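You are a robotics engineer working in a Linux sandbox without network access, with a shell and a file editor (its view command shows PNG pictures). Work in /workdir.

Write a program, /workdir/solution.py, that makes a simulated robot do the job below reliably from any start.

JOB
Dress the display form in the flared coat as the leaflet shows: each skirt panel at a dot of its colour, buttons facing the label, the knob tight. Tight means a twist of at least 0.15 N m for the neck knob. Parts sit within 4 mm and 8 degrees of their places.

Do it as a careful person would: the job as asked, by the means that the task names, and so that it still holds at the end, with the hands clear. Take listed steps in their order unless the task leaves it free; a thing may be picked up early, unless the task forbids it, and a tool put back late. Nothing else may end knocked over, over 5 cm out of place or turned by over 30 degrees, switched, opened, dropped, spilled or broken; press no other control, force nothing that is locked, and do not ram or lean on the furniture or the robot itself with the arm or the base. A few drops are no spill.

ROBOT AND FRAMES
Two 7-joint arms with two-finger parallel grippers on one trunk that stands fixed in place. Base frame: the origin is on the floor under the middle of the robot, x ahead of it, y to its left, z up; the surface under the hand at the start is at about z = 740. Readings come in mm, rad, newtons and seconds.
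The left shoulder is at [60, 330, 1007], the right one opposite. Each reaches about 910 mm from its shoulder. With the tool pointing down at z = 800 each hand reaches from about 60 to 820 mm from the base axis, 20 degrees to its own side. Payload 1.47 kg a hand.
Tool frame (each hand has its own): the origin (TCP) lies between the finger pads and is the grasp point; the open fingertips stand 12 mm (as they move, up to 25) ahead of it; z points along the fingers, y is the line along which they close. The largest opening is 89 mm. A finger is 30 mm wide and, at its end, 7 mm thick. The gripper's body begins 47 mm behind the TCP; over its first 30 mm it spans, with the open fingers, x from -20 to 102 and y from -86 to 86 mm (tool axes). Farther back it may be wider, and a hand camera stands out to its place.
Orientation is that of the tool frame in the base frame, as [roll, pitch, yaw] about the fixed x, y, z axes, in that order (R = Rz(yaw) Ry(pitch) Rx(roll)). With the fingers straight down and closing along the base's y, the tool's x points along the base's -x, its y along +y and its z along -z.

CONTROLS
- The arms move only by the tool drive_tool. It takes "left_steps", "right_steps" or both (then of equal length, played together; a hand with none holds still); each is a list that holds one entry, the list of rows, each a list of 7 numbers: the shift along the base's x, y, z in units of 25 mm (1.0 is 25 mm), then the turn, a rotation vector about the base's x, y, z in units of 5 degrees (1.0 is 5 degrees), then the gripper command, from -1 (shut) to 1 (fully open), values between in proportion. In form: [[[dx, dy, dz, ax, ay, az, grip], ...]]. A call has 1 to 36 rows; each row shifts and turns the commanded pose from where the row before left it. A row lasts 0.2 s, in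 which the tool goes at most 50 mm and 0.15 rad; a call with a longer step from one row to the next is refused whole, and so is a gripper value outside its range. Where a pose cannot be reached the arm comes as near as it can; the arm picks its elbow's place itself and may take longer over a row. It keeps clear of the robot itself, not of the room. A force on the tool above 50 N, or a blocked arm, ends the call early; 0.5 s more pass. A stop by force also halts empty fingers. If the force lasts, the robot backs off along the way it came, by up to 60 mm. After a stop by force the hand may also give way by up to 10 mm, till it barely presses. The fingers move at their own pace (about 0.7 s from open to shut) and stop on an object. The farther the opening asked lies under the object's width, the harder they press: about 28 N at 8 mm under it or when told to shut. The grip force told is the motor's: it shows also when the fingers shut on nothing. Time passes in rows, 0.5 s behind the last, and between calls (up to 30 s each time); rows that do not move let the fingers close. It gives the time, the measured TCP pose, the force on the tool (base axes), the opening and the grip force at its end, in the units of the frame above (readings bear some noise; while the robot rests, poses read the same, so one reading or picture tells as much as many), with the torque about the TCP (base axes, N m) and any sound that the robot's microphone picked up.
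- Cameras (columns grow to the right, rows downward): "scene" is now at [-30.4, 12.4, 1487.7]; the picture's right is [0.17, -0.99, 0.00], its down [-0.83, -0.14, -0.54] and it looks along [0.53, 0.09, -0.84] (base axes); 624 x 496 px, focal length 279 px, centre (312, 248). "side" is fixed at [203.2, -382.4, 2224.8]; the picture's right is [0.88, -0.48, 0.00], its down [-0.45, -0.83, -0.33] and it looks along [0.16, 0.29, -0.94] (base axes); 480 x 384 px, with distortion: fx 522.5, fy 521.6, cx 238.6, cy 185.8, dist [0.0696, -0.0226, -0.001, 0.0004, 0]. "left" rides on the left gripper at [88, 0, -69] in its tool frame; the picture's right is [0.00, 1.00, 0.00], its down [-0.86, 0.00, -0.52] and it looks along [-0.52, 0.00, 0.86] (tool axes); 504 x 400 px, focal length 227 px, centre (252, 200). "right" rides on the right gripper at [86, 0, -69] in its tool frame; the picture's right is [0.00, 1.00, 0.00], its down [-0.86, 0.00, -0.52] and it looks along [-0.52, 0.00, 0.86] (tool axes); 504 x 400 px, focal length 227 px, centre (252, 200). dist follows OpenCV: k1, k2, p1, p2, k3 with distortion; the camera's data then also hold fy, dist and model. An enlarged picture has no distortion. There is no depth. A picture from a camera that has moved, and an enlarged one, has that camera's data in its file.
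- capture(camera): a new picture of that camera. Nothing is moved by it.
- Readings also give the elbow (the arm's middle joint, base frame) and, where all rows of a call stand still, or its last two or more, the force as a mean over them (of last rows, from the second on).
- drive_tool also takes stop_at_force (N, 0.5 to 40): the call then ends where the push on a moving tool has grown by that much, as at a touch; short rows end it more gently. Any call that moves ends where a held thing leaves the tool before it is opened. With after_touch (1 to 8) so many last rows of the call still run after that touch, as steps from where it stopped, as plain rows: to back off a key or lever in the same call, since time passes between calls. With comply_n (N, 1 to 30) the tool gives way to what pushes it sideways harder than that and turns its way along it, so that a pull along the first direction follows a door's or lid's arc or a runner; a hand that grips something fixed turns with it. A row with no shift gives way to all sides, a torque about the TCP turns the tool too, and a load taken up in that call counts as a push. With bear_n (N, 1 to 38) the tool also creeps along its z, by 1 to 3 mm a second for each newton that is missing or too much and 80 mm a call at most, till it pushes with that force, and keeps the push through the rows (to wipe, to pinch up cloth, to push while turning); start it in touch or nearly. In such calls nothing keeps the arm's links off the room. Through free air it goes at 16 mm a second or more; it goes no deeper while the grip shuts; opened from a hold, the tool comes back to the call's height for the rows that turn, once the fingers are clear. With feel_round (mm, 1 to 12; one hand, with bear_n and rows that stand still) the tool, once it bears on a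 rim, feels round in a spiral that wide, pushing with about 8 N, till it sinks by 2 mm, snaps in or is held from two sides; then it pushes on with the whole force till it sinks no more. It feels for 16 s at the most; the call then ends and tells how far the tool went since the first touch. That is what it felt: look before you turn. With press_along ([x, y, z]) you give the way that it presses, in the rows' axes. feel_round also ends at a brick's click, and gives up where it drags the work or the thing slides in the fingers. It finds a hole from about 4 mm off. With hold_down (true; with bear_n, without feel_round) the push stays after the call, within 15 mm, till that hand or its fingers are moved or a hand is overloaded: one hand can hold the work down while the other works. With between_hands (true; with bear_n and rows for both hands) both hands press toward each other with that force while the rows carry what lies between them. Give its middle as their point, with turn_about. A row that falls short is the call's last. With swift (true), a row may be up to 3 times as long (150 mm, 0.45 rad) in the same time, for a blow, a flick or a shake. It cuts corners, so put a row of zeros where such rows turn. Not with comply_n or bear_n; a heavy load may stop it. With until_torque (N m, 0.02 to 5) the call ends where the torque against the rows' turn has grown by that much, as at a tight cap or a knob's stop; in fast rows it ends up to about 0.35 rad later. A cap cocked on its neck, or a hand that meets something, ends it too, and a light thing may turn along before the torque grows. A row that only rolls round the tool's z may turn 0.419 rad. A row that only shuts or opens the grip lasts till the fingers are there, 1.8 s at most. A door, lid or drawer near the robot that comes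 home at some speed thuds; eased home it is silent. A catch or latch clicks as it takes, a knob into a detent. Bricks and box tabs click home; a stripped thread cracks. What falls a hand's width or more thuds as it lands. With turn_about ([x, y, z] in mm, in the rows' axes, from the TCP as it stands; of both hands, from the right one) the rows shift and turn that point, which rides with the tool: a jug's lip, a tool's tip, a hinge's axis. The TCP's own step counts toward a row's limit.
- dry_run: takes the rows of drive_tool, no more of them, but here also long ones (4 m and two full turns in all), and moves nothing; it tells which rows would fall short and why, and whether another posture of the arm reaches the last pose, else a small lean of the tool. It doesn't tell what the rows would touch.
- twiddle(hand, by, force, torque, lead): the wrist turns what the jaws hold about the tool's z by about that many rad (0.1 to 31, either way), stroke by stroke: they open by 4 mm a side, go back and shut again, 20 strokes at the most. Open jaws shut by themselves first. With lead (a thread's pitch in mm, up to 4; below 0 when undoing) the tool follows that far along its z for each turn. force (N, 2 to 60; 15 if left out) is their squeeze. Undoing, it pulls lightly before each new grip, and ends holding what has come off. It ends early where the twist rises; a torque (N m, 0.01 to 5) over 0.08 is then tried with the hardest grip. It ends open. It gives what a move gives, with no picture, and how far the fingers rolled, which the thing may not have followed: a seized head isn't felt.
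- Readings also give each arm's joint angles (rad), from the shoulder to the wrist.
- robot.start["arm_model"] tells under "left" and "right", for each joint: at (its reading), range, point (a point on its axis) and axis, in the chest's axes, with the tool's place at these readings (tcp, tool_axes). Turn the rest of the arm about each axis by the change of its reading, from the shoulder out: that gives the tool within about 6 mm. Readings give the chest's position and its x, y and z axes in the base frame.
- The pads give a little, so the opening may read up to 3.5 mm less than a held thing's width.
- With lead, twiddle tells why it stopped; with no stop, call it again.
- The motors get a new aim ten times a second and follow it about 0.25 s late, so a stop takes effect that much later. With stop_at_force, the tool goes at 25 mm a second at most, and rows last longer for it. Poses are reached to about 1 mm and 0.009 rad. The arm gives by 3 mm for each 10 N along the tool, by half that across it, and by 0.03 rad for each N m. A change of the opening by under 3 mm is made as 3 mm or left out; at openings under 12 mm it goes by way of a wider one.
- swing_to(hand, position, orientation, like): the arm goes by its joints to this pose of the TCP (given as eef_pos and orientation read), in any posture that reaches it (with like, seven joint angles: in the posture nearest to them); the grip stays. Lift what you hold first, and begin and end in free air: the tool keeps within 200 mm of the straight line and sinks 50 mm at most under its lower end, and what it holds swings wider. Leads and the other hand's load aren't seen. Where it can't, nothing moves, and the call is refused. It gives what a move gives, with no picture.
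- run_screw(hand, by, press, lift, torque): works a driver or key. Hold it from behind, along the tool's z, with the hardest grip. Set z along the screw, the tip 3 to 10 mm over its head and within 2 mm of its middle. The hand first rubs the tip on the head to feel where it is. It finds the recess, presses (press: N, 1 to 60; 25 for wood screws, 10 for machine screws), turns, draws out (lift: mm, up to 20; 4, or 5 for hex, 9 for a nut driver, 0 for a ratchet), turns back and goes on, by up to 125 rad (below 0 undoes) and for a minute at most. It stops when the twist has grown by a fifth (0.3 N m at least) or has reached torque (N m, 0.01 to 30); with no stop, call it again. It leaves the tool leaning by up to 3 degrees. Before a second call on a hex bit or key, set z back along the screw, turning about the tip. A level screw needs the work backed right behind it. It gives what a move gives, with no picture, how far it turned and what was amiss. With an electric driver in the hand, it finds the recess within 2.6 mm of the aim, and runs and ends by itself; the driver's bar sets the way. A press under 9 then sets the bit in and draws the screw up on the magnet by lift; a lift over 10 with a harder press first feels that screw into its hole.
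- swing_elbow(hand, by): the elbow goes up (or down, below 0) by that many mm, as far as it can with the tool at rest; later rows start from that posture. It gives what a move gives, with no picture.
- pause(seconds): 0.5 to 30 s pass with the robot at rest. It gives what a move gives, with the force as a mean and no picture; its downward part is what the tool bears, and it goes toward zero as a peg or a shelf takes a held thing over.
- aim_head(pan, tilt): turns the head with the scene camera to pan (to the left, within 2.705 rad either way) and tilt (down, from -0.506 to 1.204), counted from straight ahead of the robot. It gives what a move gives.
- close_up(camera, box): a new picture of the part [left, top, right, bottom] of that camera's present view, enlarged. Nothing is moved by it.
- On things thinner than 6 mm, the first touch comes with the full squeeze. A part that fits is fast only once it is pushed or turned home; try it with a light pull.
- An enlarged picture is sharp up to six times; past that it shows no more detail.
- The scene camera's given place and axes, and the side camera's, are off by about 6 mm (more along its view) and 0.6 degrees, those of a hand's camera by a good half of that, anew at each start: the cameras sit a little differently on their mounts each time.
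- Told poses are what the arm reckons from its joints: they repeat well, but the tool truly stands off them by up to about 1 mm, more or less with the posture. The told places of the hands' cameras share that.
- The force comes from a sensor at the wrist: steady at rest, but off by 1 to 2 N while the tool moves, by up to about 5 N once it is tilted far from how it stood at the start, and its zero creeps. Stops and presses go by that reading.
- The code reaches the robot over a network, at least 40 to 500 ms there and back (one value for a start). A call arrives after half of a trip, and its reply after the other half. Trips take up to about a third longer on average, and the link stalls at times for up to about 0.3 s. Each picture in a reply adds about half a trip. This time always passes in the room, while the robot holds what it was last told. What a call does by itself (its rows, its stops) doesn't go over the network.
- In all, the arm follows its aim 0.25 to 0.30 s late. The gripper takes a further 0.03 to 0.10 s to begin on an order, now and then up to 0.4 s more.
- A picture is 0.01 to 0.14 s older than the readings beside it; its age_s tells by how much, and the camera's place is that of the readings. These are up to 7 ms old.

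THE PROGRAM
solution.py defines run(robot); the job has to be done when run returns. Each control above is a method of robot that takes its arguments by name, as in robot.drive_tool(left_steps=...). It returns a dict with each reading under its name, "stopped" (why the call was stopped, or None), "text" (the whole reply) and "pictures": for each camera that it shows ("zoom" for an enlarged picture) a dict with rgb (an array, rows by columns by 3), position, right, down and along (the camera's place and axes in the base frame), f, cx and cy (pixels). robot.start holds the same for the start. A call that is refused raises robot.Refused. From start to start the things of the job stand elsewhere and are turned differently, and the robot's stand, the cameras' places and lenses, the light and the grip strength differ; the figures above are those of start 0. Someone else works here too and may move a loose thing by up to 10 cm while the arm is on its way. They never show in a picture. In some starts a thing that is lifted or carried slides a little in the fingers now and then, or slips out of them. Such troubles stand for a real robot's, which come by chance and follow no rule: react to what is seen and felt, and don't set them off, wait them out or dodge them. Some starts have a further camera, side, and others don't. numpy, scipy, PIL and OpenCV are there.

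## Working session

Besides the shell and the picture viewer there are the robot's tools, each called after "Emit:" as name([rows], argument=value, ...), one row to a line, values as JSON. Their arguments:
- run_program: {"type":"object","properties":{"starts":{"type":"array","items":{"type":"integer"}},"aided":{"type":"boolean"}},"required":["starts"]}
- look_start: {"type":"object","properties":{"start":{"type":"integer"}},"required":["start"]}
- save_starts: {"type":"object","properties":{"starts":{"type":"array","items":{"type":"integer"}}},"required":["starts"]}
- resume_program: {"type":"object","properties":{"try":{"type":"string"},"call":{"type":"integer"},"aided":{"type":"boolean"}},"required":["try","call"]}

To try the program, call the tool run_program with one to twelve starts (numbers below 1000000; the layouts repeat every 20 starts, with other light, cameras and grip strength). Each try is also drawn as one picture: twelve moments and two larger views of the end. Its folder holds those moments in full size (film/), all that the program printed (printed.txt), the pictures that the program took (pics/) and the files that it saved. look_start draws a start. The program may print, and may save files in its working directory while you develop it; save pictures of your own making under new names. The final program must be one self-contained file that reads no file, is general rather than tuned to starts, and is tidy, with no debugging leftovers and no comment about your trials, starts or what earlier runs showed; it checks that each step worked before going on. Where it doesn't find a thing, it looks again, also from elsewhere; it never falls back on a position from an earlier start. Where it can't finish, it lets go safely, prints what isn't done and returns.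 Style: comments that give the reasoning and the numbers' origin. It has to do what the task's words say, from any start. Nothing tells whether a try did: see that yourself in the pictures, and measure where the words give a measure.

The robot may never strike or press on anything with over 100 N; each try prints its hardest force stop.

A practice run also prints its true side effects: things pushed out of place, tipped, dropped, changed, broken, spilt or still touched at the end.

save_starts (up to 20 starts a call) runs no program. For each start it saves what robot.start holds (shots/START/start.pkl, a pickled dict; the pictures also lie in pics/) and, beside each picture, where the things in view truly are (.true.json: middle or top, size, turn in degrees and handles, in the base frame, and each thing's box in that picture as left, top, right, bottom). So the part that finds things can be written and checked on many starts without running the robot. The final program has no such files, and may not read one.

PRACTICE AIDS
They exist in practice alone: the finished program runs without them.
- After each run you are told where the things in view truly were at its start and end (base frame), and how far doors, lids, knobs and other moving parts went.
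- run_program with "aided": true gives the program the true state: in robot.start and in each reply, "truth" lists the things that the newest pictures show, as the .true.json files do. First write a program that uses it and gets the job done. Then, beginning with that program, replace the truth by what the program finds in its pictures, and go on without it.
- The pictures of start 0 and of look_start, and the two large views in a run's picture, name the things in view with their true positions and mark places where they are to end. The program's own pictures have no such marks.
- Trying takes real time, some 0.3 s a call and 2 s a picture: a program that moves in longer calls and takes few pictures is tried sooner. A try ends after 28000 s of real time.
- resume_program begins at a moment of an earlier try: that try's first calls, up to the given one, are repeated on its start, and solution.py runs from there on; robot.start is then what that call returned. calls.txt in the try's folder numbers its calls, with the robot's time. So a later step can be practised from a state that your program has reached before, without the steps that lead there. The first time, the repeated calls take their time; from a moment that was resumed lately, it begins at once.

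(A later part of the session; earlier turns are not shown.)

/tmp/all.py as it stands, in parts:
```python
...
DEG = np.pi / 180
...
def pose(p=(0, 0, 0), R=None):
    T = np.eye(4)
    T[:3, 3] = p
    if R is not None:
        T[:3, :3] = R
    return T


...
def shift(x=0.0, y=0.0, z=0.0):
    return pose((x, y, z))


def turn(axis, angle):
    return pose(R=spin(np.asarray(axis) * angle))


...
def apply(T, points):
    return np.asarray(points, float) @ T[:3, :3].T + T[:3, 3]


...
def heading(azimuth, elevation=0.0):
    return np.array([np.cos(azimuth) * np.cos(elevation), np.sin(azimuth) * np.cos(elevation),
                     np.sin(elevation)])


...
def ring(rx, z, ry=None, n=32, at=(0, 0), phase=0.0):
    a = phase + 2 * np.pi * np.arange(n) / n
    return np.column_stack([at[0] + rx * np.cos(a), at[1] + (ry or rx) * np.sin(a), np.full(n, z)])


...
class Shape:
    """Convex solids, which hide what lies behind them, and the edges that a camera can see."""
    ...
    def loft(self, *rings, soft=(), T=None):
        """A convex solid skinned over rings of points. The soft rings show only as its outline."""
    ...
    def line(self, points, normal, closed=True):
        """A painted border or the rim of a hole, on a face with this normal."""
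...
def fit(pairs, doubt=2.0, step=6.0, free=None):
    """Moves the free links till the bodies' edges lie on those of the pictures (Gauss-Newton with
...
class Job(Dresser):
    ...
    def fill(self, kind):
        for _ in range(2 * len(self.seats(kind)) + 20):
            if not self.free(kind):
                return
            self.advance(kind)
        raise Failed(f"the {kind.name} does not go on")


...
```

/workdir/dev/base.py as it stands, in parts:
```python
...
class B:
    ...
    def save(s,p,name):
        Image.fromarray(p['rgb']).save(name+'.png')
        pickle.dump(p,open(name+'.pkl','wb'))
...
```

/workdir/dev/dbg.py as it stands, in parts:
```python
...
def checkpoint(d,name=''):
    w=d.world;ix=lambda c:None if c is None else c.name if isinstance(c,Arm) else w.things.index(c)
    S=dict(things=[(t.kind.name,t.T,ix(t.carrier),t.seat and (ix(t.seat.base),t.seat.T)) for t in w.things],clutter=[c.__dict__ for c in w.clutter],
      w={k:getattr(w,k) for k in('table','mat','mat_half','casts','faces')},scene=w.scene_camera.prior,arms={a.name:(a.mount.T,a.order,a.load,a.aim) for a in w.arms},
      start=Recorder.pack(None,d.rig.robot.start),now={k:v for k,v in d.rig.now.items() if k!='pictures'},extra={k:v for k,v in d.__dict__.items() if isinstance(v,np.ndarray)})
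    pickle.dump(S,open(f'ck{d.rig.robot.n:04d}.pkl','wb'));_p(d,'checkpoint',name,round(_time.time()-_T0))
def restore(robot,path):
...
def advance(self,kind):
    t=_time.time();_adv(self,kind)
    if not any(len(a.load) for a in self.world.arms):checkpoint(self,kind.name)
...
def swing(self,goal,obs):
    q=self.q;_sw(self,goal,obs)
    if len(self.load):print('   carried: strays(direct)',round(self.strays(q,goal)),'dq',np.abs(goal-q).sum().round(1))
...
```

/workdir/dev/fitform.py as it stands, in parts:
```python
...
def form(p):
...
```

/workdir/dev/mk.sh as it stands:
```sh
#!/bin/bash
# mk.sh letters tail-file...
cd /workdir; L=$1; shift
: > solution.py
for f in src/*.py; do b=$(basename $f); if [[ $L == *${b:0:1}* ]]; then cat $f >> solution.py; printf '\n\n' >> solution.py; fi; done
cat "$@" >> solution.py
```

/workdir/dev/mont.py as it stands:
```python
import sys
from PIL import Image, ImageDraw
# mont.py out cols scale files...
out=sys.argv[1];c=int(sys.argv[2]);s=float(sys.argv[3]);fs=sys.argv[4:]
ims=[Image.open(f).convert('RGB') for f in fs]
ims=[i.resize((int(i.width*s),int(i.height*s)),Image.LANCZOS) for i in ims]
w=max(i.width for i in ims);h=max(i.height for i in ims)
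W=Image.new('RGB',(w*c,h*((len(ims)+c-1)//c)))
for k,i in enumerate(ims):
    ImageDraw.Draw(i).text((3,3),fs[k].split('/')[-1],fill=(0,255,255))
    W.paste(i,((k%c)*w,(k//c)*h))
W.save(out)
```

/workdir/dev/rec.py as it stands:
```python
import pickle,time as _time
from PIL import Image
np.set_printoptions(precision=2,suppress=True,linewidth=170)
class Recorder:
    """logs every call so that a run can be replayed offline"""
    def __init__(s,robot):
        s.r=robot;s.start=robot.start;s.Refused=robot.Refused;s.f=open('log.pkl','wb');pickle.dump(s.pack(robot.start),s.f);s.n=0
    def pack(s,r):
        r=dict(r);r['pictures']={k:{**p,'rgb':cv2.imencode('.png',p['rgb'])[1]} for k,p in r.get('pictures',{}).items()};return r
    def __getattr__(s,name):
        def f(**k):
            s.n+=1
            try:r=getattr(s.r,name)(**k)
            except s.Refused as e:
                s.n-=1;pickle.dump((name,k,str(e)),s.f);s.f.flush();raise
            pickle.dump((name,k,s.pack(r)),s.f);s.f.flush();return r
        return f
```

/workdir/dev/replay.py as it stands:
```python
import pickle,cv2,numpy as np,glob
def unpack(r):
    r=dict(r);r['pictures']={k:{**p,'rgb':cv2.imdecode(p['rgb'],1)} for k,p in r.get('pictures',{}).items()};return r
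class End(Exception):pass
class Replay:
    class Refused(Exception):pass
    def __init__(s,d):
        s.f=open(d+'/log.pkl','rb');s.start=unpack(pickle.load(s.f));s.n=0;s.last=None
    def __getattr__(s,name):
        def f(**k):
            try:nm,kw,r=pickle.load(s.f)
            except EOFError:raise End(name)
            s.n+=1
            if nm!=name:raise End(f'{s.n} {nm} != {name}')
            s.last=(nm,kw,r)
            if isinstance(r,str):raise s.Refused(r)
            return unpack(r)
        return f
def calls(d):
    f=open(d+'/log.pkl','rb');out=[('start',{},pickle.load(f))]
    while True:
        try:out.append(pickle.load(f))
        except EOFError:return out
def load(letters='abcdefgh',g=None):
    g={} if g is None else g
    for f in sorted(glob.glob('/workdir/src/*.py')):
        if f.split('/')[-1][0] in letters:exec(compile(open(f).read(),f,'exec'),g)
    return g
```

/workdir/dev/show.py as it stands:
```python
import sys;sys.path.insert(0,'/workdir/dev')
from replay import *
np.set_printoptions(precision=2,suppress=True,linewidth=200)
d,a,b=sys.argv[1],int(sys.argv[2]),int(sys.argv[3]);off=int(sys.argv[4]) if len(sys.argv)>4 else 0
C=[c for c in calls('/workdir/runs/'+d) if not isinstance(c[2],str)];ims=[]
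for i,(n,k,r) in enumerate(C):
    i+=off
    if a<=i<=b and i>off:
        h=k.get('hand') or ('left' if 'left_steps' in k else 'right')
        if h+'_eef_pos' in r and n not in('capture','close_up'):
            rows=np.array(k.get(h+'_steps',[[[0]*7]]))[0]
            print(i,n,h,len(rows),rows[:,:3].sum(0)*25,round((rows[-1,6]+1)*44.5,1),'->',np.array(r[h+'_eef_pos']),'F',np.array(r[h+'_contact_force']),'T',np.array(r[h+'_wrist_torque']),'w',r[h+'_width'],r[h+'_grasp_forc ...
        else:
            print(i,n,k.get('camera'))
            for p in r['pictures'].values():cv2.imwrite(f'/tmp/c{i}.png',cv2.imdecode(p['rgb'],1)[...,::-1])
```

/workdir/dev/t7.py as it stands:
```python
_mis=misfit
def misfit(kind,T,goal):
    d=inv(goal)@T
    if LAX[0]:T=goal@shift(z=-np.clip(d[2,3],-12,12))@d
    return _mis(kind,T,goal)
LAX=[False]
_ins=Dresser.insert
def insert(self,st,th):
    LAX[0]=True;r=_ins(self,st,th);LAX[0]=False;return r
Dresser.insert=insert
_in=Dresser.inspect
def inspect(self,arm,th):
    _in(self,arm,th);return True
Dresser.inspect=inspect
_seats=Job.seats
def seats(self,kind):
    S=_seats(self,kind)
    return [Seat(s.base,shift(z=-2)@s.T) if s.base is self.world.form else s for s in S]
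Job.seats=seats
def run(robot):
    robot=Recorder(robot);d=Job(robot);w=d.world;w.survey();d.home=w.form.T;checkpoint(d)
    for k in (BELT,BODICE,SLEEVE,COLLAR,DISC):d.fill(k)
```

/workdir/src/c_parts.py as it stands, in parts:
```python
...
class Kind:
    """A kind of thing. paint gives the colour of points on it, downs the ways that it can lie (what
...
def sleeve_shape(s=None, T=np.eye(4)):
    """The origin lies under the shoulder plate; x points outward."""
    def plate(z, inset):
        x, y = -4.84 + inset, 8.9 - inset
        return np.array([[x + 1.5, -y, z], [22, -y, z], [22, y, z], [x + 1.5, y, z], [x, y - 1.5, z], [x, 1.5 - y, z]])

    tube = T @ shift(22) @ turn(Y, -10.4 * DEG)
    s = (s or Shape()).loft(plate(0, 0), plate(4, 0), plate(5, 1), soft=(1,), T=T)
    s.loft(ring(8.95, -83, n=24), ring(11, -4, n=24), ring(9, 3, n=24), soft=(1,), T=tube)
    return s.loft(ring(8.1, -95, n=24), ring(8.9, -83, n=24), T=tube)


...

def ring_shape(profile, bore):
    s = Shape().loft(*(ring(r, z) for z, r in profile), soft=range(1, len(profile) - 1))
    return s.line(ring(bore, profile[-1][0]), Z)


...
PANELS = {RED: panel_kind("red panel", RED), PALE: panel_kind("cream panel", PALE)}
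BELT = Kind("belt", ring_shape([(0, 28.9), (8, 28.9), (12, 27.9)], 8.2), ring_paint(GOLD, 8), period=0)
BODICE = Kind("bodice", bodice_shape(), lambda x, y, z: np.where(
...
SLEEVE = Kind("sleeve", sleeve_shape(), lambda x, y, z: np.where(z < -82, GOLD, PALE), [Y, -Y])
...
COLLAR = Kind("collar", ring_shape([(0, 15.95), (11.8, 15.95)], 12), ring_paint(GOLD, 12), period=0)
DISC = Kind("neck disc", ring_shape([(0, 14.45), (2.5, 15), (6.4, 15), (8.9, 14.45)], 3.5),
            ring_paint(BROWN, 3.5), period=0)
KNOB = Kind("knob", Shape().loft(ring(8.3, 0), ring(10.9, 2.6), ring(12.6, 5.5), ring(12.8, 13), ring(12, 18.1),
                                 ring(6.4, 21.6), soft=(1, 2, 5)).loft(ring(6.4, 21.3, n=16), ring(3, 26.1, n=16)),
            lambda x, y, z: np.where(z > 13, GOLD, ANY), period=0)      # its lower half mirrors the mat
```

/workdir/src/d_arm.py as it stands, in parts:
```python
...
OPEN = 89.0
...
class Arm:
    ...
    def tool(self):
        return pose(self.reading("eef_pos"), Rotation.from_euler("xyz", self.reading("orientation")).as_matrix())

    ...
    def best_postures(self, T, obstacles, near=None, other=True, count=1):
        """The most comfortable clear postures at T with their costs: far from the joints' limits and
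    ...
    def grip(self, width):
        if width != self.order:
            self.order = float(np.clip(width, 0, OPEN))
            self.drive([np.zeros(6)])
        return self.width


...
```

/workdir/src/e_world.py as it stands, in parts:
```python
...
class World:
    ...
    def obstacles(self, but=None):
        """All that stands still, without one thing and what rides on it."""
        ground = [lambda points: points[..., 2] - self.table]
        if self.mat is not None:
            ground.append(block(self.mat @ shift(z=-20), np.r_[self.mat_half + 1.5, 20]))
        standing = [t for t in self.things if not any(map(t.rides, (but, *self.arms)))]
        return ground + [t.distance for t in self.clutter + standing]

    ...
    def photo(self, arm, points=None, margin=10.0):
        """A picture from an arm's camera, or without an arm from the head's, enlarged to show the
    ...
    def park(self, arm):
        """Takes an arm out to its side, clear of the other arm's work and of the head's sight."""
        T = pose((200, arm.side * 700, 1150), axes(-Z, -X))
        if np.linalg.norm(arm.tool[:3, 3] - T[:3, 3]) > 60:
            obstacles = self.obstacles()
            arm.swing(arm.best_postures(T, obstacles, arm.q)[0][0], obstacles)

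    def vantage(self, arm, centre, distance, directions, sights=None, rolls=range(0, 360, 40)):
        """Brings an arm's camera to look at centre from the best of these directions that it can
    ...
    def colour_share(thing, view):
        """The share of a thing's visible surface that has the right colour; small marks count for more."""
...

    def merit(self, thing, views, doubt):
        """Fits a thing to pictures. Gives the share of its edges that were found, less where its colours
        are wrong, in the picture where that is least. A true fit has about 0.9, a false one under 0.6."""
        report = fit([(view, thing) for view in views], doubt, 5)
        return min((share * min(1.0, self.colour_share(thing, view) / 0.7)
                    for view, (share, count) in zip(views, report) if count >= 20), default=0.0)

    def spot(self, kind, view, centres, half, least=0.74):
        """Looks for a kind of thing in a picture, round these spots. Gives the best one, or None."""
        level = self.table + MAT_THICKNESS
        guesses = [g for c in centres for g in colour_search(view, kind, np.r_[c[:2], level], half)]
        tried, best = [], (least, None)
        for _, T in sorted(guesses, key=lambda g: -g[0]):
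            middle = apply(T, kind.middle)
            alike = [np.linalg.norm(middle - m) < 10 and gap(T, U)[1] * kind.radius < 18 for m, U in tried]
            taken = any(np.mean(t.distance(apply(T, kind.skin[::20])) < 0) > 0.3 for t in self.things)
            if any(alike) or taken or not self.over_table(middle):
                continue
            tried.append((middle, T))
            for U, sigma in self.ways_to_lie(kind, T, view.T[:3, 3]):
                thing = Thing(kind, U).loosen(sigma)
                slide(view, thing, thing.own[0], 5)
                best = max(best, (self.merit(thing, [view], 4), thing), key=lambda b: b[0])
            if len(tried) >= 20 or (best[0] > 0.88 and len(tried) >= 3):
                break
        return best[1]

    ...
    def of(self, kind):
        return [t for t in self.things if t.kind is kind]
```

View /tmp/a.png

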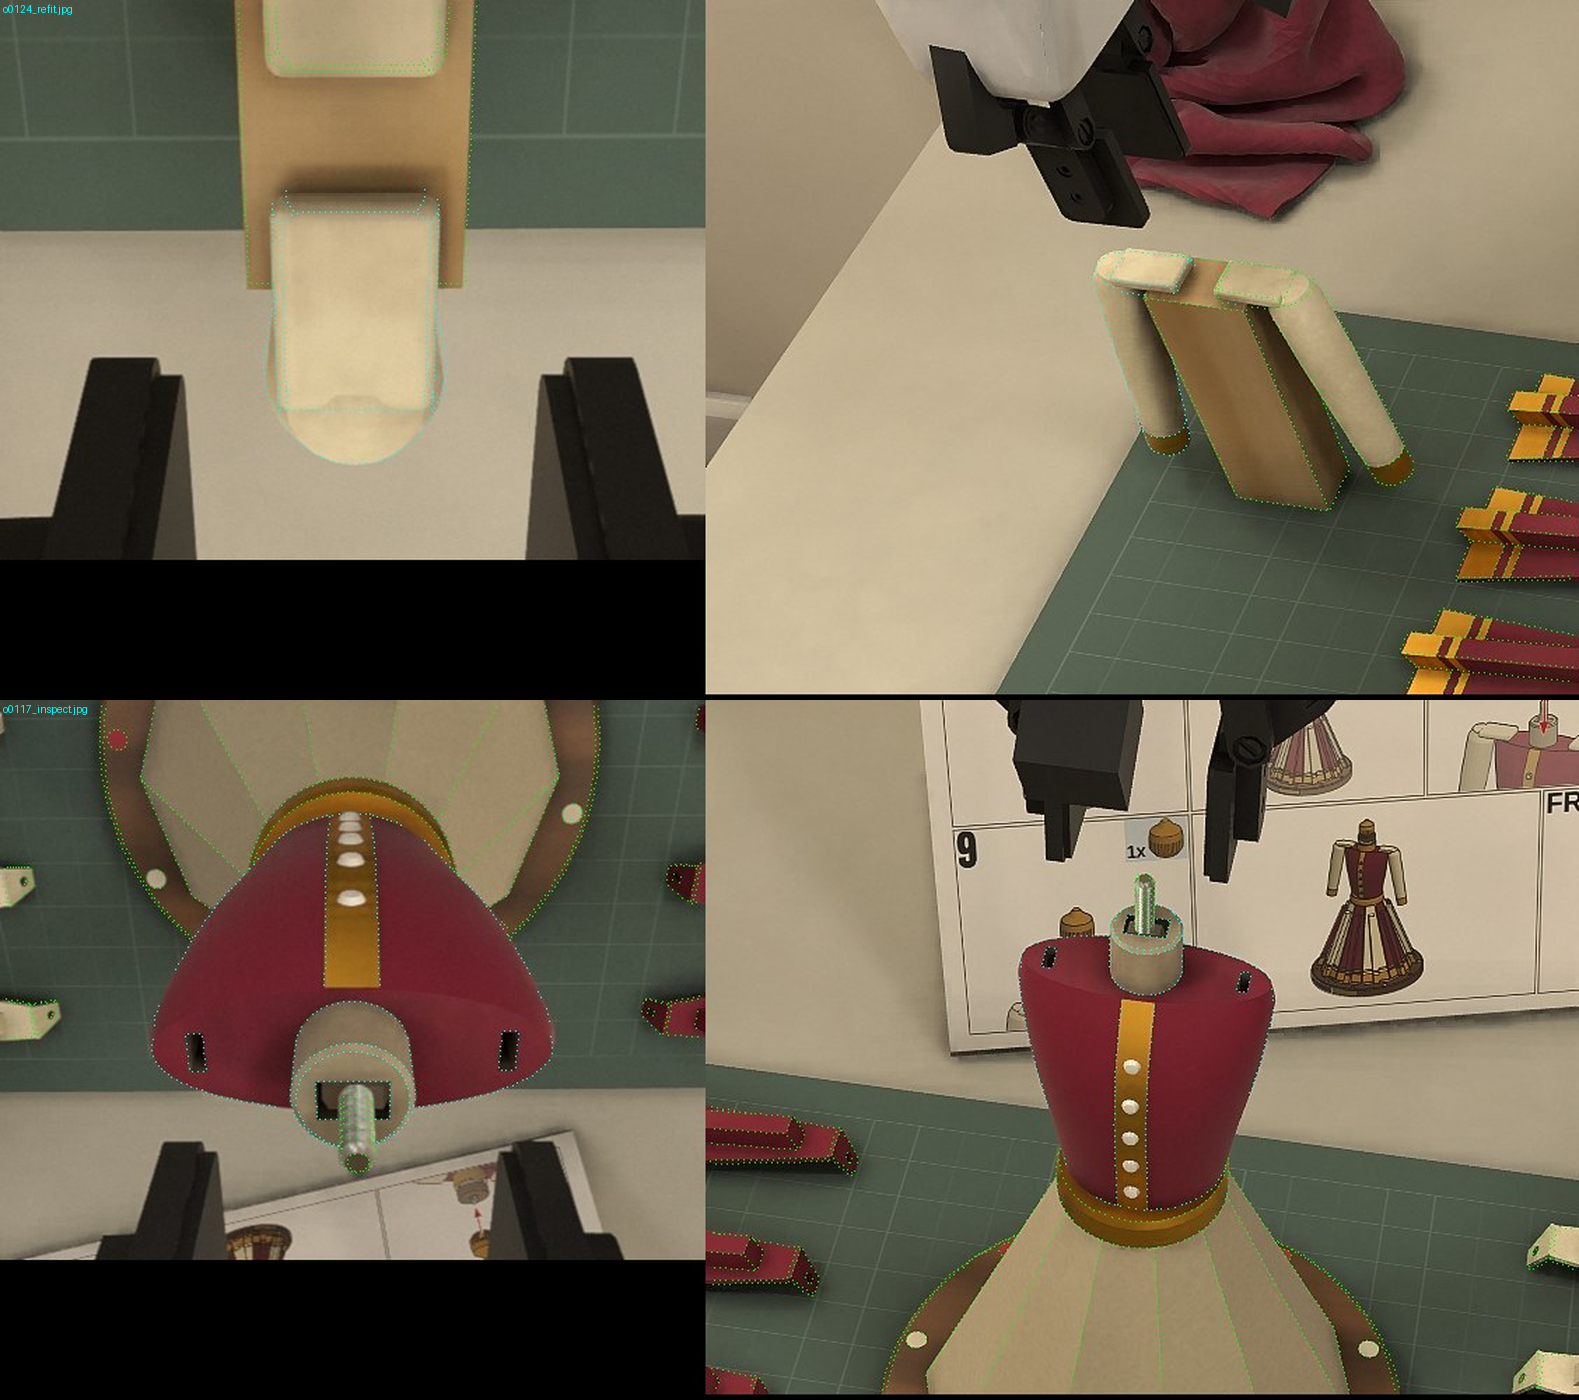

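```bash
cd /workdir; python - <<'E'
p='src/c_parts.py';s=open(p).read()
old=s[s.index("    def plate(z, inset):"):s.index("    s.loft(ring(8.95, -83")]
s=s.replace(old,'''    def plate(z, inset):
        corner = ring(2 - inset, z, n=16)[4:9, :] + [-2.84, 6.9, 0]
        return np.vstack([[22, 8.9 - inset, z], corner, corner[::-1] * [1, -1, 1], [22, inset - 8.9, z]])

    tube = T @ shift(22) @ turn(Y, -10.4 * DEG)
    s = (s or Shape()).loft(plate(0, 0), plate(3.5, 0), plate(5, 1.2), soft=(1, 2), T=T)
''')
s=s.replace('''BELT = Kind("belt", ring_shape([(0, 28.9), (8, 28.9), (12, 27.9)], 8.2),''','''BELT = Kind("belt", ring_shape([(0, 28.9), (8, 28.9), (12, 27.9)]),''')
s=s.replace('''def ring_shape(profile, bore):''','''def ring_shape(profile, bore=None):''').replace('''    return s.line(ring(bore, profile[-1][0]), Z)''','''    return s.line(ring(bore, profile[-1][0]), Z) if bore else s''')
open(p,'w').write(s)
p='src/e_world.py';s=open(p).read()
old=s[s.index("    def merit(self"):s.index("    def spot(self")]
s=s.replace(old,'''    def merit(self, thing, views, doubt):
        """Fits a thing to pictures. Gives the share of its edges that were found, less where its colours
        are wrong. A true fit has about 0.9, a false one under 0.6."""
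        shares, counts = np.array(fit([(view, thing) for view in views], doubt, 5)).T
        shares *= [min(1.0, self.colour_share(thing, view) / 0.7) for view in views]
        return shares @ counts / max(counts.sum(), 25)

''')
open(p,'w').write(s)
E
cat > dev/t8.py <<'E'
exec(open('/workdir/dev/t7.py').read().split('def run')[0])
def show(d,th,name,dirs):
    w=d.world;arm=th.carrier;o=arm.other
    T=pose((430,arm.side*60,1080),arm.tool[:3,:3])
    arm.swing(arm.best_postures(T,w.obstacles(),arm.q)[0][0],w.obstacles());o.grip(OPEN)
    for i,(a,e) in enumerate(dirs):
        az=-arm.side*np.pi/2+a*DEG
        if w.vantage(o,apply(th.T,(0,0,0)),200,[heading(az,e*DEG),heading(az,(e+10)*DEG)]) is not None:
            v=w.photo(o,apply(th.T,ring(18,0,n=6)) if i%2 else th.corners,12);Image.fromarray(v.rgb).save(f'{name}{i}.png')
            pickle.dump((v.rgb,v.f,v.centre,v.T,th.T),open(f'{name}{i}.pkl','wb'))
    w.park(o)
def run(robot):
    robot=Recorder(robot);d=restore(robot,'/workdir/runs/018_start0/ck0117.pkl');w=d.world;d.home=w.form.T
    for k in (SLEEVE,COLLAR,DISC,KNOB):
        while not any(t.carrier in w.arms for t in w.of(k)):d.advance(k)
        th=[t for t in w.of(k) if t.carrier in w.arms][0]
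        show(d,th,k.name[:3],[(0,-20),(-50,-15),(50,-15),(-70,0),(70,0),(0,-40)] if k is SLEEVE else [(0,-40),(40,-20)])
        if k is not KNOB:d.fill(k)
    checkpoint(d)
E
dev/mk.sh abcdefgh dev/rec.py dev/dbg.py dev/t8.py
```

```text
(no output)
```

Emit:
resume_program(try="runs/018_start0", call=117)

```text
start 0: the program crashed; ended at 322 s after 75 calls; force stops 0; side effects: none; picture: runs/019_start0/film.png
truly, at the start (base frame, mm): skirt panel middle [358.0, 323.0, 755.0], turned 180.0 degrees; skirt panel middle [424.0, 323.0, 755.0], turned 180.0 degrees; skirt panel middle [490.0, 323.0, 755.0], turned 180.0 degrees; skirt panel middle [556.0, 323.0, 755.0], turned 180.0 degrees; skirt panel middle [622.0, 323.0, 755.0], turned 180.0 degrees; skirt panel middle [358.0, -103.0, 755.0], turned 0.0 degrees; skirt panel middle [424.0, -103.0, 755.0], turned 0.0 degrees; skirt panel middle [490.0, -103.0, 755.0], turned 0.0 degrees; skirt panel middle [556.0, -103.0, 755.0], turned 0.0 degrees; skirt panel middle [622.0, -103.0, 755.0], turned 0.0 degrees; coat sleeve middle [570.0, 507.0, 816.0], turned 90.0 degrees; coat sleeve middle [570.0, 443.0, 816.0], turned -90.0 degrees; waist belt middle [320.0, -313.0, 754.0], turned -35.0 degrees; coat bodice middle [337.0, 472.0, 799.0], turned 92.0 degrees; stand collar middle [644.0, -308.0, 755.0], turned -28.0 degrees; neck disc middle [530.0, -305.0, 753.0], turned -5.0 degrees
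truly, at the end (base frame, mm): skirt panel middle [358.0, 323.0, 755.0], turned 180.0 degrees; skirt panel middle [424.0, 323.0, 755.0], turned 180.0 degrees; skirt panel middle [490.0, 323.0, 755.0], turned 180.0 degrees; skirt panel middle [556.0, 323.0, 755.0], turned 180.0 degrees; skirt panel middle [622.0, 323.0, 755.0], turned 180.0 degrees; skirt panel middle [358.0, -103.0, 755.0], turned 0.0 degrees; skirt panel middle [424.0, -103.0, 755.0], turned 0.0 degrees; skirt panel middle [490.0, -103.0, 755.0], turned 0.0 degrees; skirt panel middle [556.0, -103.0, 755.0], turned 0.0 degrees; skirt panel middle [622.0, -103.0, 755.0], turned 0.0 degrees; coat sleeve middle [511.0, 159.0, 940.0], turned 89.0 degrees; coat sleeve middle [488.0, -49.0, 769.0], turned 69.0 degrees; waist belt middle [510.0, 109.0, 896.0], turned 127.0 degrees; coat bodice middle [510.0, 109.0, 952.0], turned -91.0 degrees; stand collar middle [644.0, -308.0, 755.0], turned -28.0 degrees; neck disc middle [530.0, -305.0, 753.0], turned -5.0 degrees
0.4]
[164 293s] refit sleeve 0.75 2 moved [-0.3 -0.   0.3 -0.2  0.   0.3]
[164 293s]   sight [ 3.1 -0.2 18.9 -0.2 -0.2  0.8] F [ 0.  -0.7  0.4] w 18.1
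[167 294s] refit sleeve 0.76 2 moved [ 4.   1.  -3.6  1.4 -0.1 -4.1]
[167 294s]   sight [ 1.7  0.9 18.6  0.4  0.1 -3.2] F [-0.5  3.6  6.5] w 18.1
[170 297s] refit sleeve 0.79 2 moved [ 3.8  0.  -3.1  0.9  0.1 -0.6]
[170 297s]   sight [-0.  -0.6 13.3 -0.3 -0.1  0.1] F [-0.2  2.   2. ] w 18.1
[171]    stopped: stopped in row 7 (left hand): the force on the tool changed by as much as was asked; the commanded pose now lies on the row's line, as far along as the tool got [-0.4  1.8 -1.4]
[173 300s] refit sleeve 0.75 2 moved [ 3.4  0.1 -2.8  1.   0.1 -0.6]
[173 300s]   sight [ 0.   0.1 10.4  0.1  0.1 -0. ] F [-0.4  1.8 -1.4] w 18.1
[177 304s] refit sleeve 0.6 2 moved [-2.9 -0.7 -6.1  0.9  2.9 -0.5]
[177 304s] INSPECT sleeve True [ 0.2 -0.1  1.5  1.4  2.9 -1.3] form [509.6 109.4 765.1] 179.8
[177 304s] checkpoint sleeve 300
[181 309s] refit sleeve 0.75 2 moved [-2.3 -0.2  1.  -1.1 -0.1  0.8]
[185 317s] take sleeve left True cost 0.7 grip [0] w 18.1 F [-0.2 -1.1  0.1]
[187 317s] refit sleeve 0.71 2 moved [ 2.8  0.1 -1.7  1.4  1.3 -0.4]
Traceback (most recent call last):
  File "solution.py", line 1954, in run
    if k is not KNOB:d.fill(k)
                     ~~~~~~^^^
  File "solution.py", line 1845, in fill
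    self.advance(kind)
    ~~~~~~~~~~~~^^^^^^
  File "solution.py", line 1929, in advance
    t=_time.time();_adv(self,kind)
                   ~~~~^^^^^^^^^^^
  File "solution.py", line 1828, in advance
    if self.insert(station, thing):
       ~~~~~~~~~~~^^^^^^^^^^^^^^^^
  File "<string>", line 9, in insert
  File "solution.py", line 1707, in insert
    arm.swing(station.q_out, self.world.obstacles())
    ~~~~~~~~~^^^^^^^^^^^^^^^^^^^^^^^^^^^^^^^^^^^^^^^
  File "solution.py", line 1934, in swing
    q=self.q;_sw(self,goal,obs)
             ~~~^^^^^^^^^^^^^^^
  File "solution.py", line 940, in swing
    self._leg(q)
    ~~~~~~~~~^^^
  File "solution.py", line 954, in _leg
    raise Failed(f"the {self.name} arm's swing ended early: {reply['stopped']}")
<run_path>.Failed: the left arm's swing ended early: stopped (left hand): the held thing left the tool; the commanded pose is now the measured one
```

```bash
cd /workdir; cat runs/019_start0/printed.txt | head -70; ls runs/019_start0
```

```text
[124 227s] refit sleeve 0.73 2 moved [ 1.1 -0.6 -1.2  0.4  0.   0.7]
[128 235s] take sleeve left True cost 0.7 grip [0] w 18.1 F [ 0.4 -0.5 -0.1]
   carried: strays(direct) 8 dq 2.5
[157 286s] refit sleeve 0.77 2 moved [ 0.9 -0.2 -1.6  0.7 -0.2  0.3]
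   carried: strays(direct) 0 dq 1.2
[161 290s] refit sleeve 0.81 2 moved [-0.5 -1.   0.5 -0.4 -0.1  2.6]
[161 290s]   sight [23.9 -0.2 34.9 -0.6 -0.2  3. ] F [ 0.2 -0.6 -0.2] w 18.1
[162]    stopped: stopped in row 4 (left hand): the force on the tool changed by as much as was asked; the commanded pose now lies on the row's line, as far along as the tool got [ 0.  -0.7  0.4]
[164 293s] refit sleeve 0.75 2 moved [-0.3 -0.   0.3 -0.2  0.   0.3]
[164 293s]   sight [ 3.1 -0.2 18.9 -0.2 -0.2  0.8] F [ 0.  -0.7  0.4] w 18.1
[167 294s] refit sleeve 0.76 2 moved [ 4.   1.  -3.6  1.4 -0.1 -4.1]
[167 294s]   sight [ 1.7  0.9 18.6  0.4  0.1 -3.2] F [-0.5  3.6  6.5] w 18.1
[170 297s] refit sleeve 0.79 2 moved [ 3.8  0.  -3.1  0.9  0.1 -0.6]
[170 297s]   sight [-0.  -0.6 13.3 -0.3 -0.1  0.1] F [-0.2  2.   2. ] w 18.1
[171]    stopped: stopped in row 7 (left hand): the force on the tool changed by as much as was asked; the commanded pose now lies on the row's line, as far along as the tool got [-0.4  1.8 -1.4]
[173 300s] refit sleeve 0.75 2 moved [ 3.4  0.1 -2.8  1.   0.1 -0.6]
[173 300s]   sight [ 0.   0.1 10.4  0.1  0.1 -0. ] F [-0.4  1.8 -1.4] w 18.1
[177 304s] refit sleeve 0.6 2 moved [-2.9 -0.7 -6.1  0.9  2.9 -0.5]
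[177 304s] INSPECT sleeve True [ 0.2 -0.1  1.5  1.4  2.9 -1.3] form [509.6 109.4 765.1] 179.8
[177 304s] checkpoint sleeve 300
[181 309s] refit sleeve 0.75 2 moved [-2.3 -0.2  1.  -1.1 -0.1  0.8]
[185 317s] take sleeve left True cost 0.7 grip [0] w 18.1 F [-0.2 -1.1  0.1]
[187 317s] refit sleeve 0.71 2 moved [ 2.8  0.1 -1.7  1.4  1.3 -0.4]
Traceback (most recent call last):
  File "solution.py", line 1954, in run
    if k is not KNOB:d.fill(k)
                     ~~~~~~^^^
  File "solution.py", line 1845, in fill
    self.advance(kind)
    ~~~~~~~~~~~~^^^^^^
  File "solution.py", line 1929, in advance
    t=_time.time();_adv(self,kind)
                   ~~~~^^^^^^^^^^^
  File "solution.py", line 1828, in advance
    if self.insert(station, thing):
       ~~~~~~~~~~~^^^^^^^^^^^^^^^^
  File "<string>", line 9, in insert
  File "solution.py", line 1707, in insert
    arm.swing(station.q_out, self.world.obstacles())
    ~~~~~~~~~^^^^^^^^^^^^^^^^^^^^^^^^^^^^^^^^^^^^^^^
  File "solution.py", line 1934, in swing
    q=self.q;_sw(self,goal,obs)
             ~~~^^^^^^^^^^^^^^^
  File "solution.py", line 940, in swing
    self._leg(q)
    ~~~~~~~~~^^^
  File "solution.py", line 954, in _leg
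    raise Failed(f"the {self.name} arm's swing ended early: {reply['stopped']}")
<run_path>.Failed: the left arm's swing ended early: stopped (left hand): the held thing left the tool; the commanded pose is now the measured one
calls.txt
ck0177.pkl
film
film.png
log.pkl
o0124_refit.jpg
o0161_sight.jpg
o0164_sight.jpg
o0167_sight.jpg
o0170_sight.jpg
o0173_sight.jpg
o0177_inspect.jpg
o0177_refit.jpg
o0181_refit.jpg
pics
printed.txt
sle0.pkl
sle0.png
sle1.pkl
sle1.png
sle2.pkl
sle2.png
sle3.pkl
sle3.png
sle4.pkl
sle4.png
sle5.pkl
sle5.png
solution.py
```

```bash
cd /workdir; R=runs/019_start0; python dev/mont.py /tmp/a.png 3 1.05 $R/sle?.png;python dev/mont.py /tmp/b.png 1 1.2 $R/o0164_sight.jpg $R/o0173_sight.jpg; python dev/show.py 019_start0 178 200 117 | cut -c1-250
```

```text
178 swing_to left 1 [0 0 0] 44.5 -> [ 663.   491.6 1154.3] F [ 0.6 -0.8  0.1] T [0.09 0.08 0.06] w 27.9 0.1 
179 swing_to left 1 [0 0 0] 44.5 -> [570.2 461.  930.5] F [ 0.5 -0.4 -0.4] T [0.07 0.07 0.01] w 27.9 0.1 
180 close_up left
181 close_up scene
182 drive_tool left 2 [  0.52   3.15 -28.98] 27.8 -> [570.8 463.2 901.4] F [ 0.1 -0.4  0. ] T [0.05 0.   0.  ] w 27.9 0.1 
183 drive_tool left 8 [ -0.34   0.36 -14.99] 27.8 -> [571.1 464.1 886.8] F [-0.5 -0.6 -0.2] T [ 0.08 -0.08  0.  ] w 27.9 0.0 
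184 drive_tool left 1 [0. 0. 0.] 8.8 -> [570.9 464.  886.7] F [-0.6 -0.9 -0.2] T [ 0.09  0.02 -0.01] w 18.1 25.4 
185 drive_tool left 9 [ 0.42 -0.04 44.54] 8.8 -> [571.3 463.8 930.4] F [-0.2 -1.1  0.1] T [ 0.14 -0.04 -0.01] w 18.1 25.4 
186 close_up left
187 close_up scene
188 swing_to left 1 [0 0 0] 44.5 -> [ 603.8  277.7 1093.2] F [ 0.3 -0.4 -0.7] T [0.06 0.01 0.  ] w 18.1 24.7 
189 swing_to left 1 [0 0 0] 44.5 -> [ 537.6   18.7 1020.1] F [-0.3 -0.7  0.3] T [ 0.1  -0.03  0.  ] w 18.1 25.3 
190 swing_to left 1 [0 0 0] 44.5 -> [ 516.6   51.7 1041.1] F [ 0.2 -0.4  0.2] T [0.07 0.01 0.01] w 8.0 0.2 stopped (left hand): the held thing left the tool; the commanded pose is now the measured one
```

View /tmp/a.png

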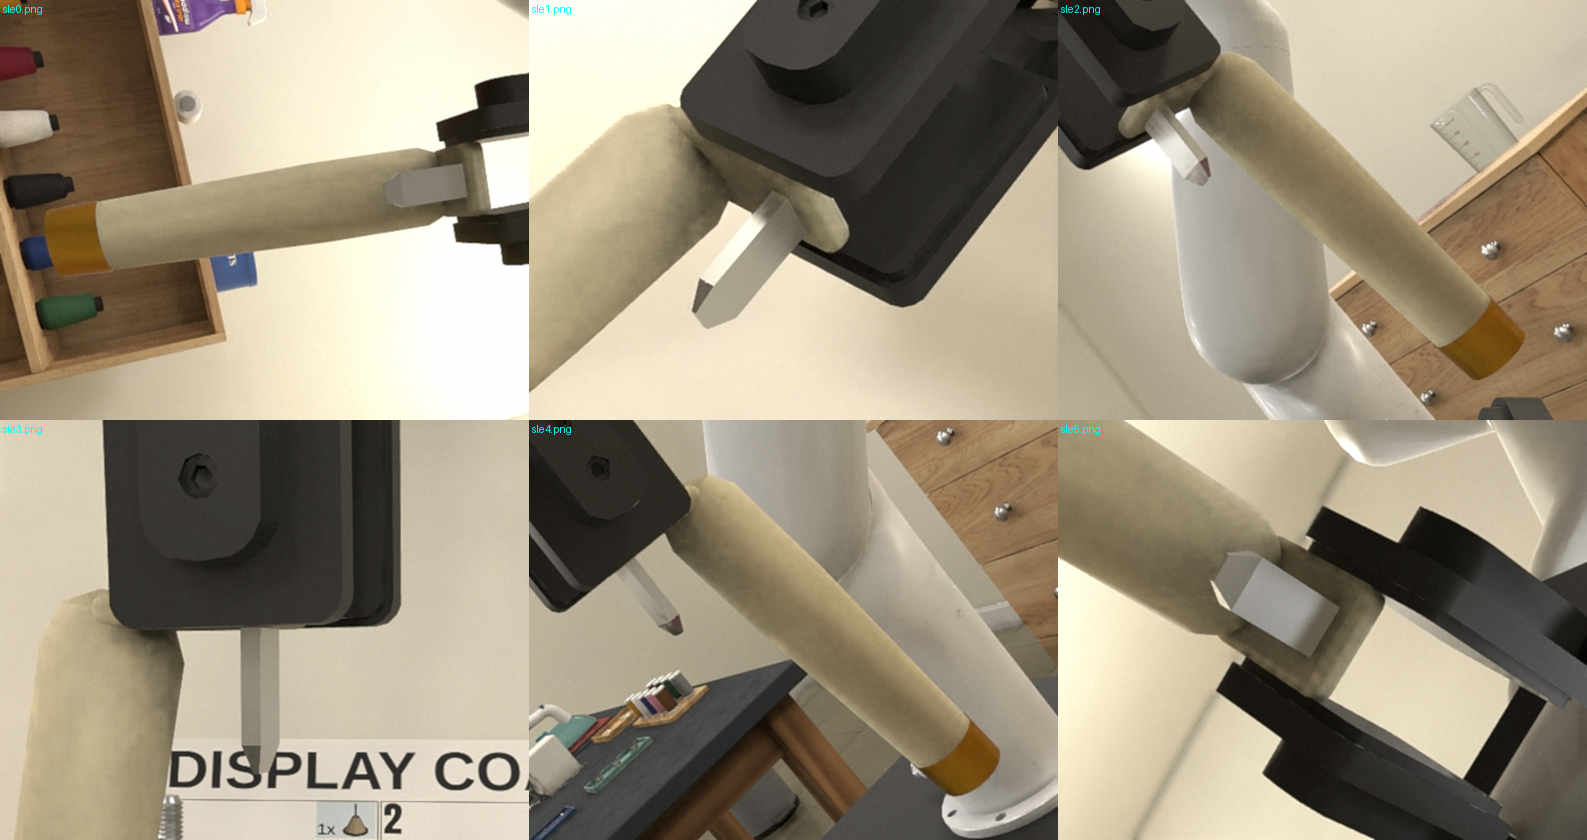

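View /tmp/b.png

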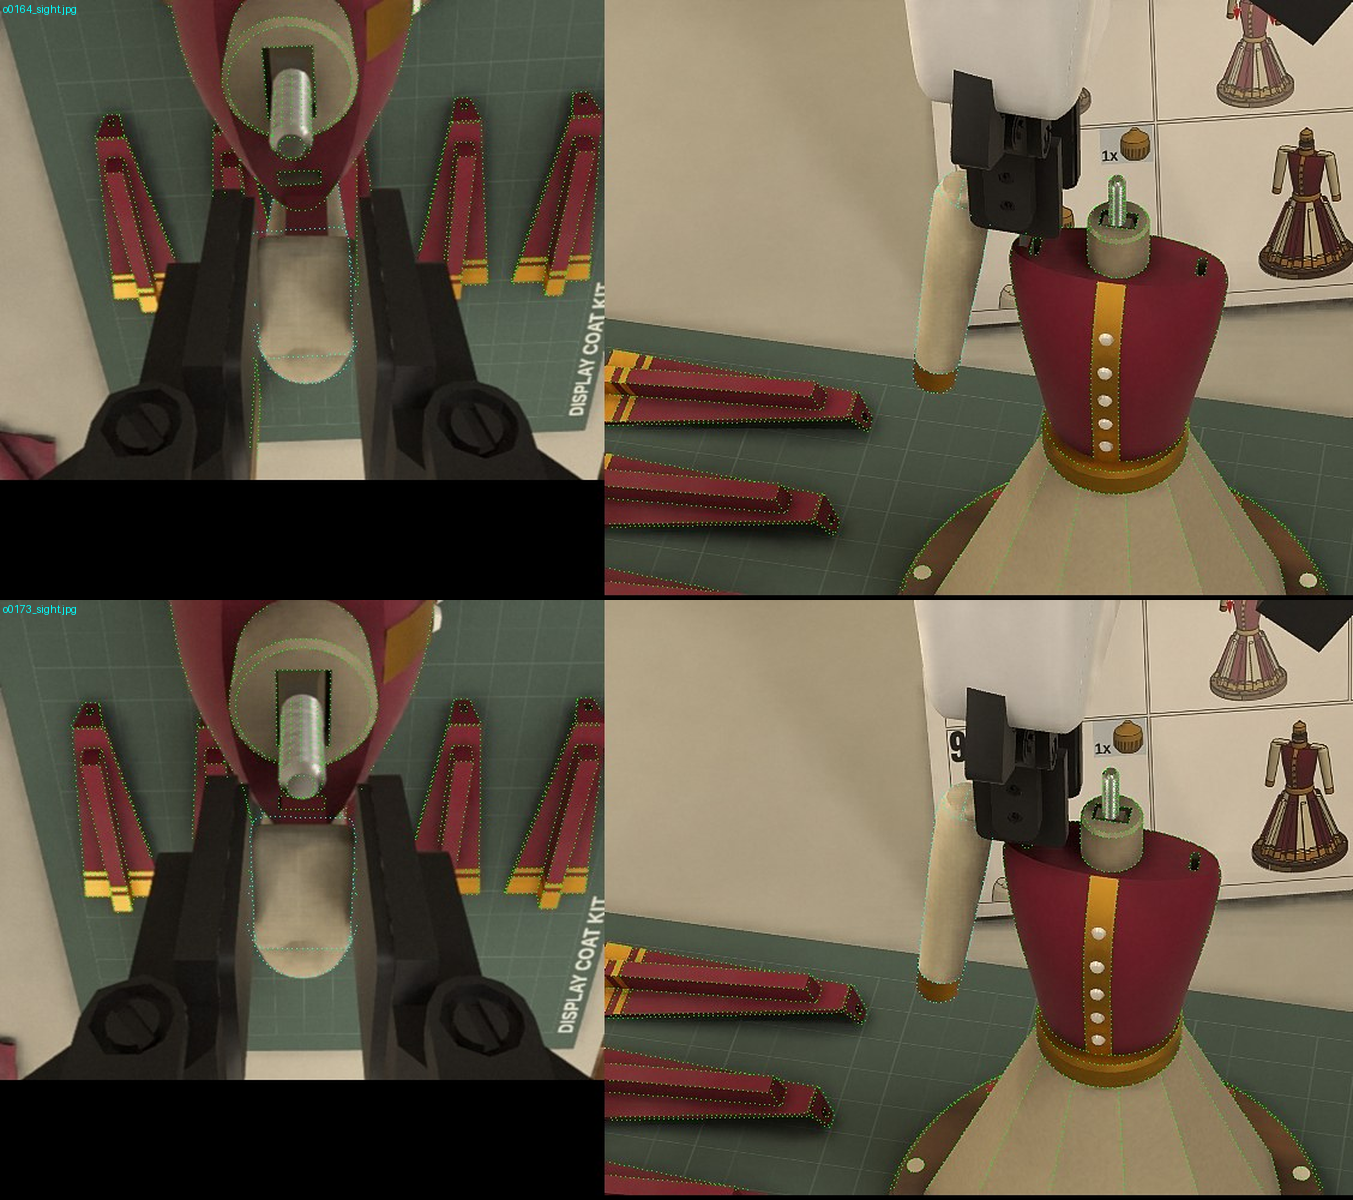

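```bash
cd /workdir; sed -n 1,24p dev/tools.py; sed -n 58,80p dev/tools.py; grep -n "sleeve" -i dev/fitparts.py | head; grep -o "stand[a-z0-9]*\|sle[a-z0-9]*" dev/fitparts.py | sort -u; ls runs/006_start0 | head -80 | tr '\n' ' '
```

```text
import pickle,glob,sys,numpy as np,cv2
from PIL import Image
np.set_printoptions(precision=3,suppress=True,linewidth=170)
def load_src(G,names):
    for f in sorted(glob.glob('/workdir/src/*.py')):
        if f.split('/')[-1][0] in names: exec(compile(open(f).read(),f,'exec'),G)
load_src(globals(),'abc')
A=np.arcsin(0.5176)
def mount(x=87): return pose((x,0,-69),np.column_stack([[0,1,0],[-np.cos(A),0,-np.sin(A)],[-np.sin(A),0,np.cos(A)]]))
def tool_of(st,h): return pose(st[h+'_eef_pos'],Rotation.from_euler('xyz',st[h+'_orientation']).as_matrix())
def draw(view,bodies,scale=1,step=3,crop=None):
    im=cv2.resize(view.rgb,None,fx=scale,fy=scale,interpolation=cv2.INTER_CUBIC)
    for b,col in zip(bodies,[(0,255,255),(255,0,255),(0,255,0),(255,255,0)]*9):
        for u in view.outline(b,step)[1]:
            x,y=np.round((u+.5)*scale-.5).astype(int);im[y,x]=col
            if scale>1.5: im[y:y+2,x:x+2]=col
    return im
def montage(ims,cols,out='/tmp/a.png',labels=None):
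    w=max(i.shape[1] for i in ims);h=max(i.shape[0] for i in ims)
    W=np.zeros((h*((len(ims)+cols-1)//cols),w*cols,3),np.uint8)
    for k,i in enumerate(ims):
        y,x=(k//cols)*h,(k%cols)*w;W[y:y+i.shape[0],x:x+i.shape[1]]=i
        if labels: cv2.putText(W,str(labels[k]),(x+3,y+12),0,.42,(0,255,255),1)
    Image.fromarray(W).save(out)
            d=np.linalg.solve(H,g)
            for k,x in zip(links,d[:n0].reshape(-1,6)):k.T=k.T@pose(x[:3],spin(x[3:]))
            for k,x in zip(free,d[n0:]):P[k]+=x
    S=maker(P)
    for v,b in pairs:b.shape=S
    sd=np.sqrt(np.diag(np.linalg.inv(H)))[n0:]
    print(' '.join(f'{k}={P[k]:.2f}({s:.2f})' for k,s in zip(free,sd)));print('share',np.round(rep,2))
    return P
load_src(globals(),'d')
HE0={'left':mount()@pose((-.96,4.7,-3.2),spin(np.array([-2,-2,1])/1000)),'right':mount()@pose((.48,.36,-7.6),spin(np.array([6,-2,2])/1000))}
def lv(run,name,h,he,sig=(.5,.0015)):
    p=pickle.load(open(f'/workdir/runs/{run}/{name}.pkl','rb'));v=View(p,[Link(tool_of(p['st'],h),sig),he[h]]);v.st=p['st'];return v
def circles(im,v,balls,s=1,col=(0,255,255)):
    for b in balls:
        c,r=b[:3],b[3];a=np.linspace(0,6.3,40);R=axes(unit(c-v.T[:3,3]),Z+.1);pts=c+r*(np.outer(np.cos(a),R[:,0])+np.outer(np.sin(a),R[:,1]))
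        cv2.polylines(im,[(v.project(pts)*s).round().astype(np.int32)],False,col,1)

import inspect,textwrap
_src=open('/workdir/src/b_vision.py').read()
_src=textwrap.dedent(_src[_src.index('    def outline('):_src.index('    def contrast(')]).replace('def outline(','def outline_ids(').replace('return points[keep]','return ids[keep],along[keep],points[keep]')
exec(_src)
50:def sleeve(p):
62:    b=[Body(sleeve(P),Link(pose((570,475+g*14,860.5),spin(Z*g*np.pi/2)),(2,2,.5,.01,.02,.02))) for g in(1,-1)];N=[f'slv{i}' for i in(0,2,3,4)];V=[lv(RUN,n,'left',he) for n in N]
67:        shapefit(sleeve,P,[k for k in P if k not in('x1',)],pairs,reaches=(10,8,6,4,3,3,2,2));print(b[0].T,b[1].T)
sleeve
belt0.pkl belt0.png belt1.pkl belt1.png belt2.pkl belt2.png bod0.pkl bod0.png bod1.pkl bod1.png bod2.pkl bod2.png bod3.pkl bod3.png bod4.pkl bod4.png bod5.pkl bod5.png bodtop0.pkl bodtop0.png bodtop1.pkl bodtop1.png calls.txt disc0.pkl disc0.png disc1.pkl disc1.png disc2.pkl disc2.png film film.png g0.pkl g0.png g1.pkl g1.png g2.pkl g2.png g3.pkl g3.png g4.pkl g4.png g5.pkl g5.png gz0.pkl gz0.png gz1.pkl gz1.png gz2.pkl gz2.png gz3.pkl gz3.png gz4.pkl gz4.png gz5.pkl gz5.png knob0.pkl knob0.png knob1.pkl knob1.png knob2.pkl knob2.png own2.pkl own2.png own3.pkl own3.png own4.pkl own4.png pan0.pkl pan0.png pan1.pkl pan1.png pan2.pkl pan2.png pan3.pkl pan3.png pan4.pkl pan4.png pan5.pkl pan5.png pan6.pkl 
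```

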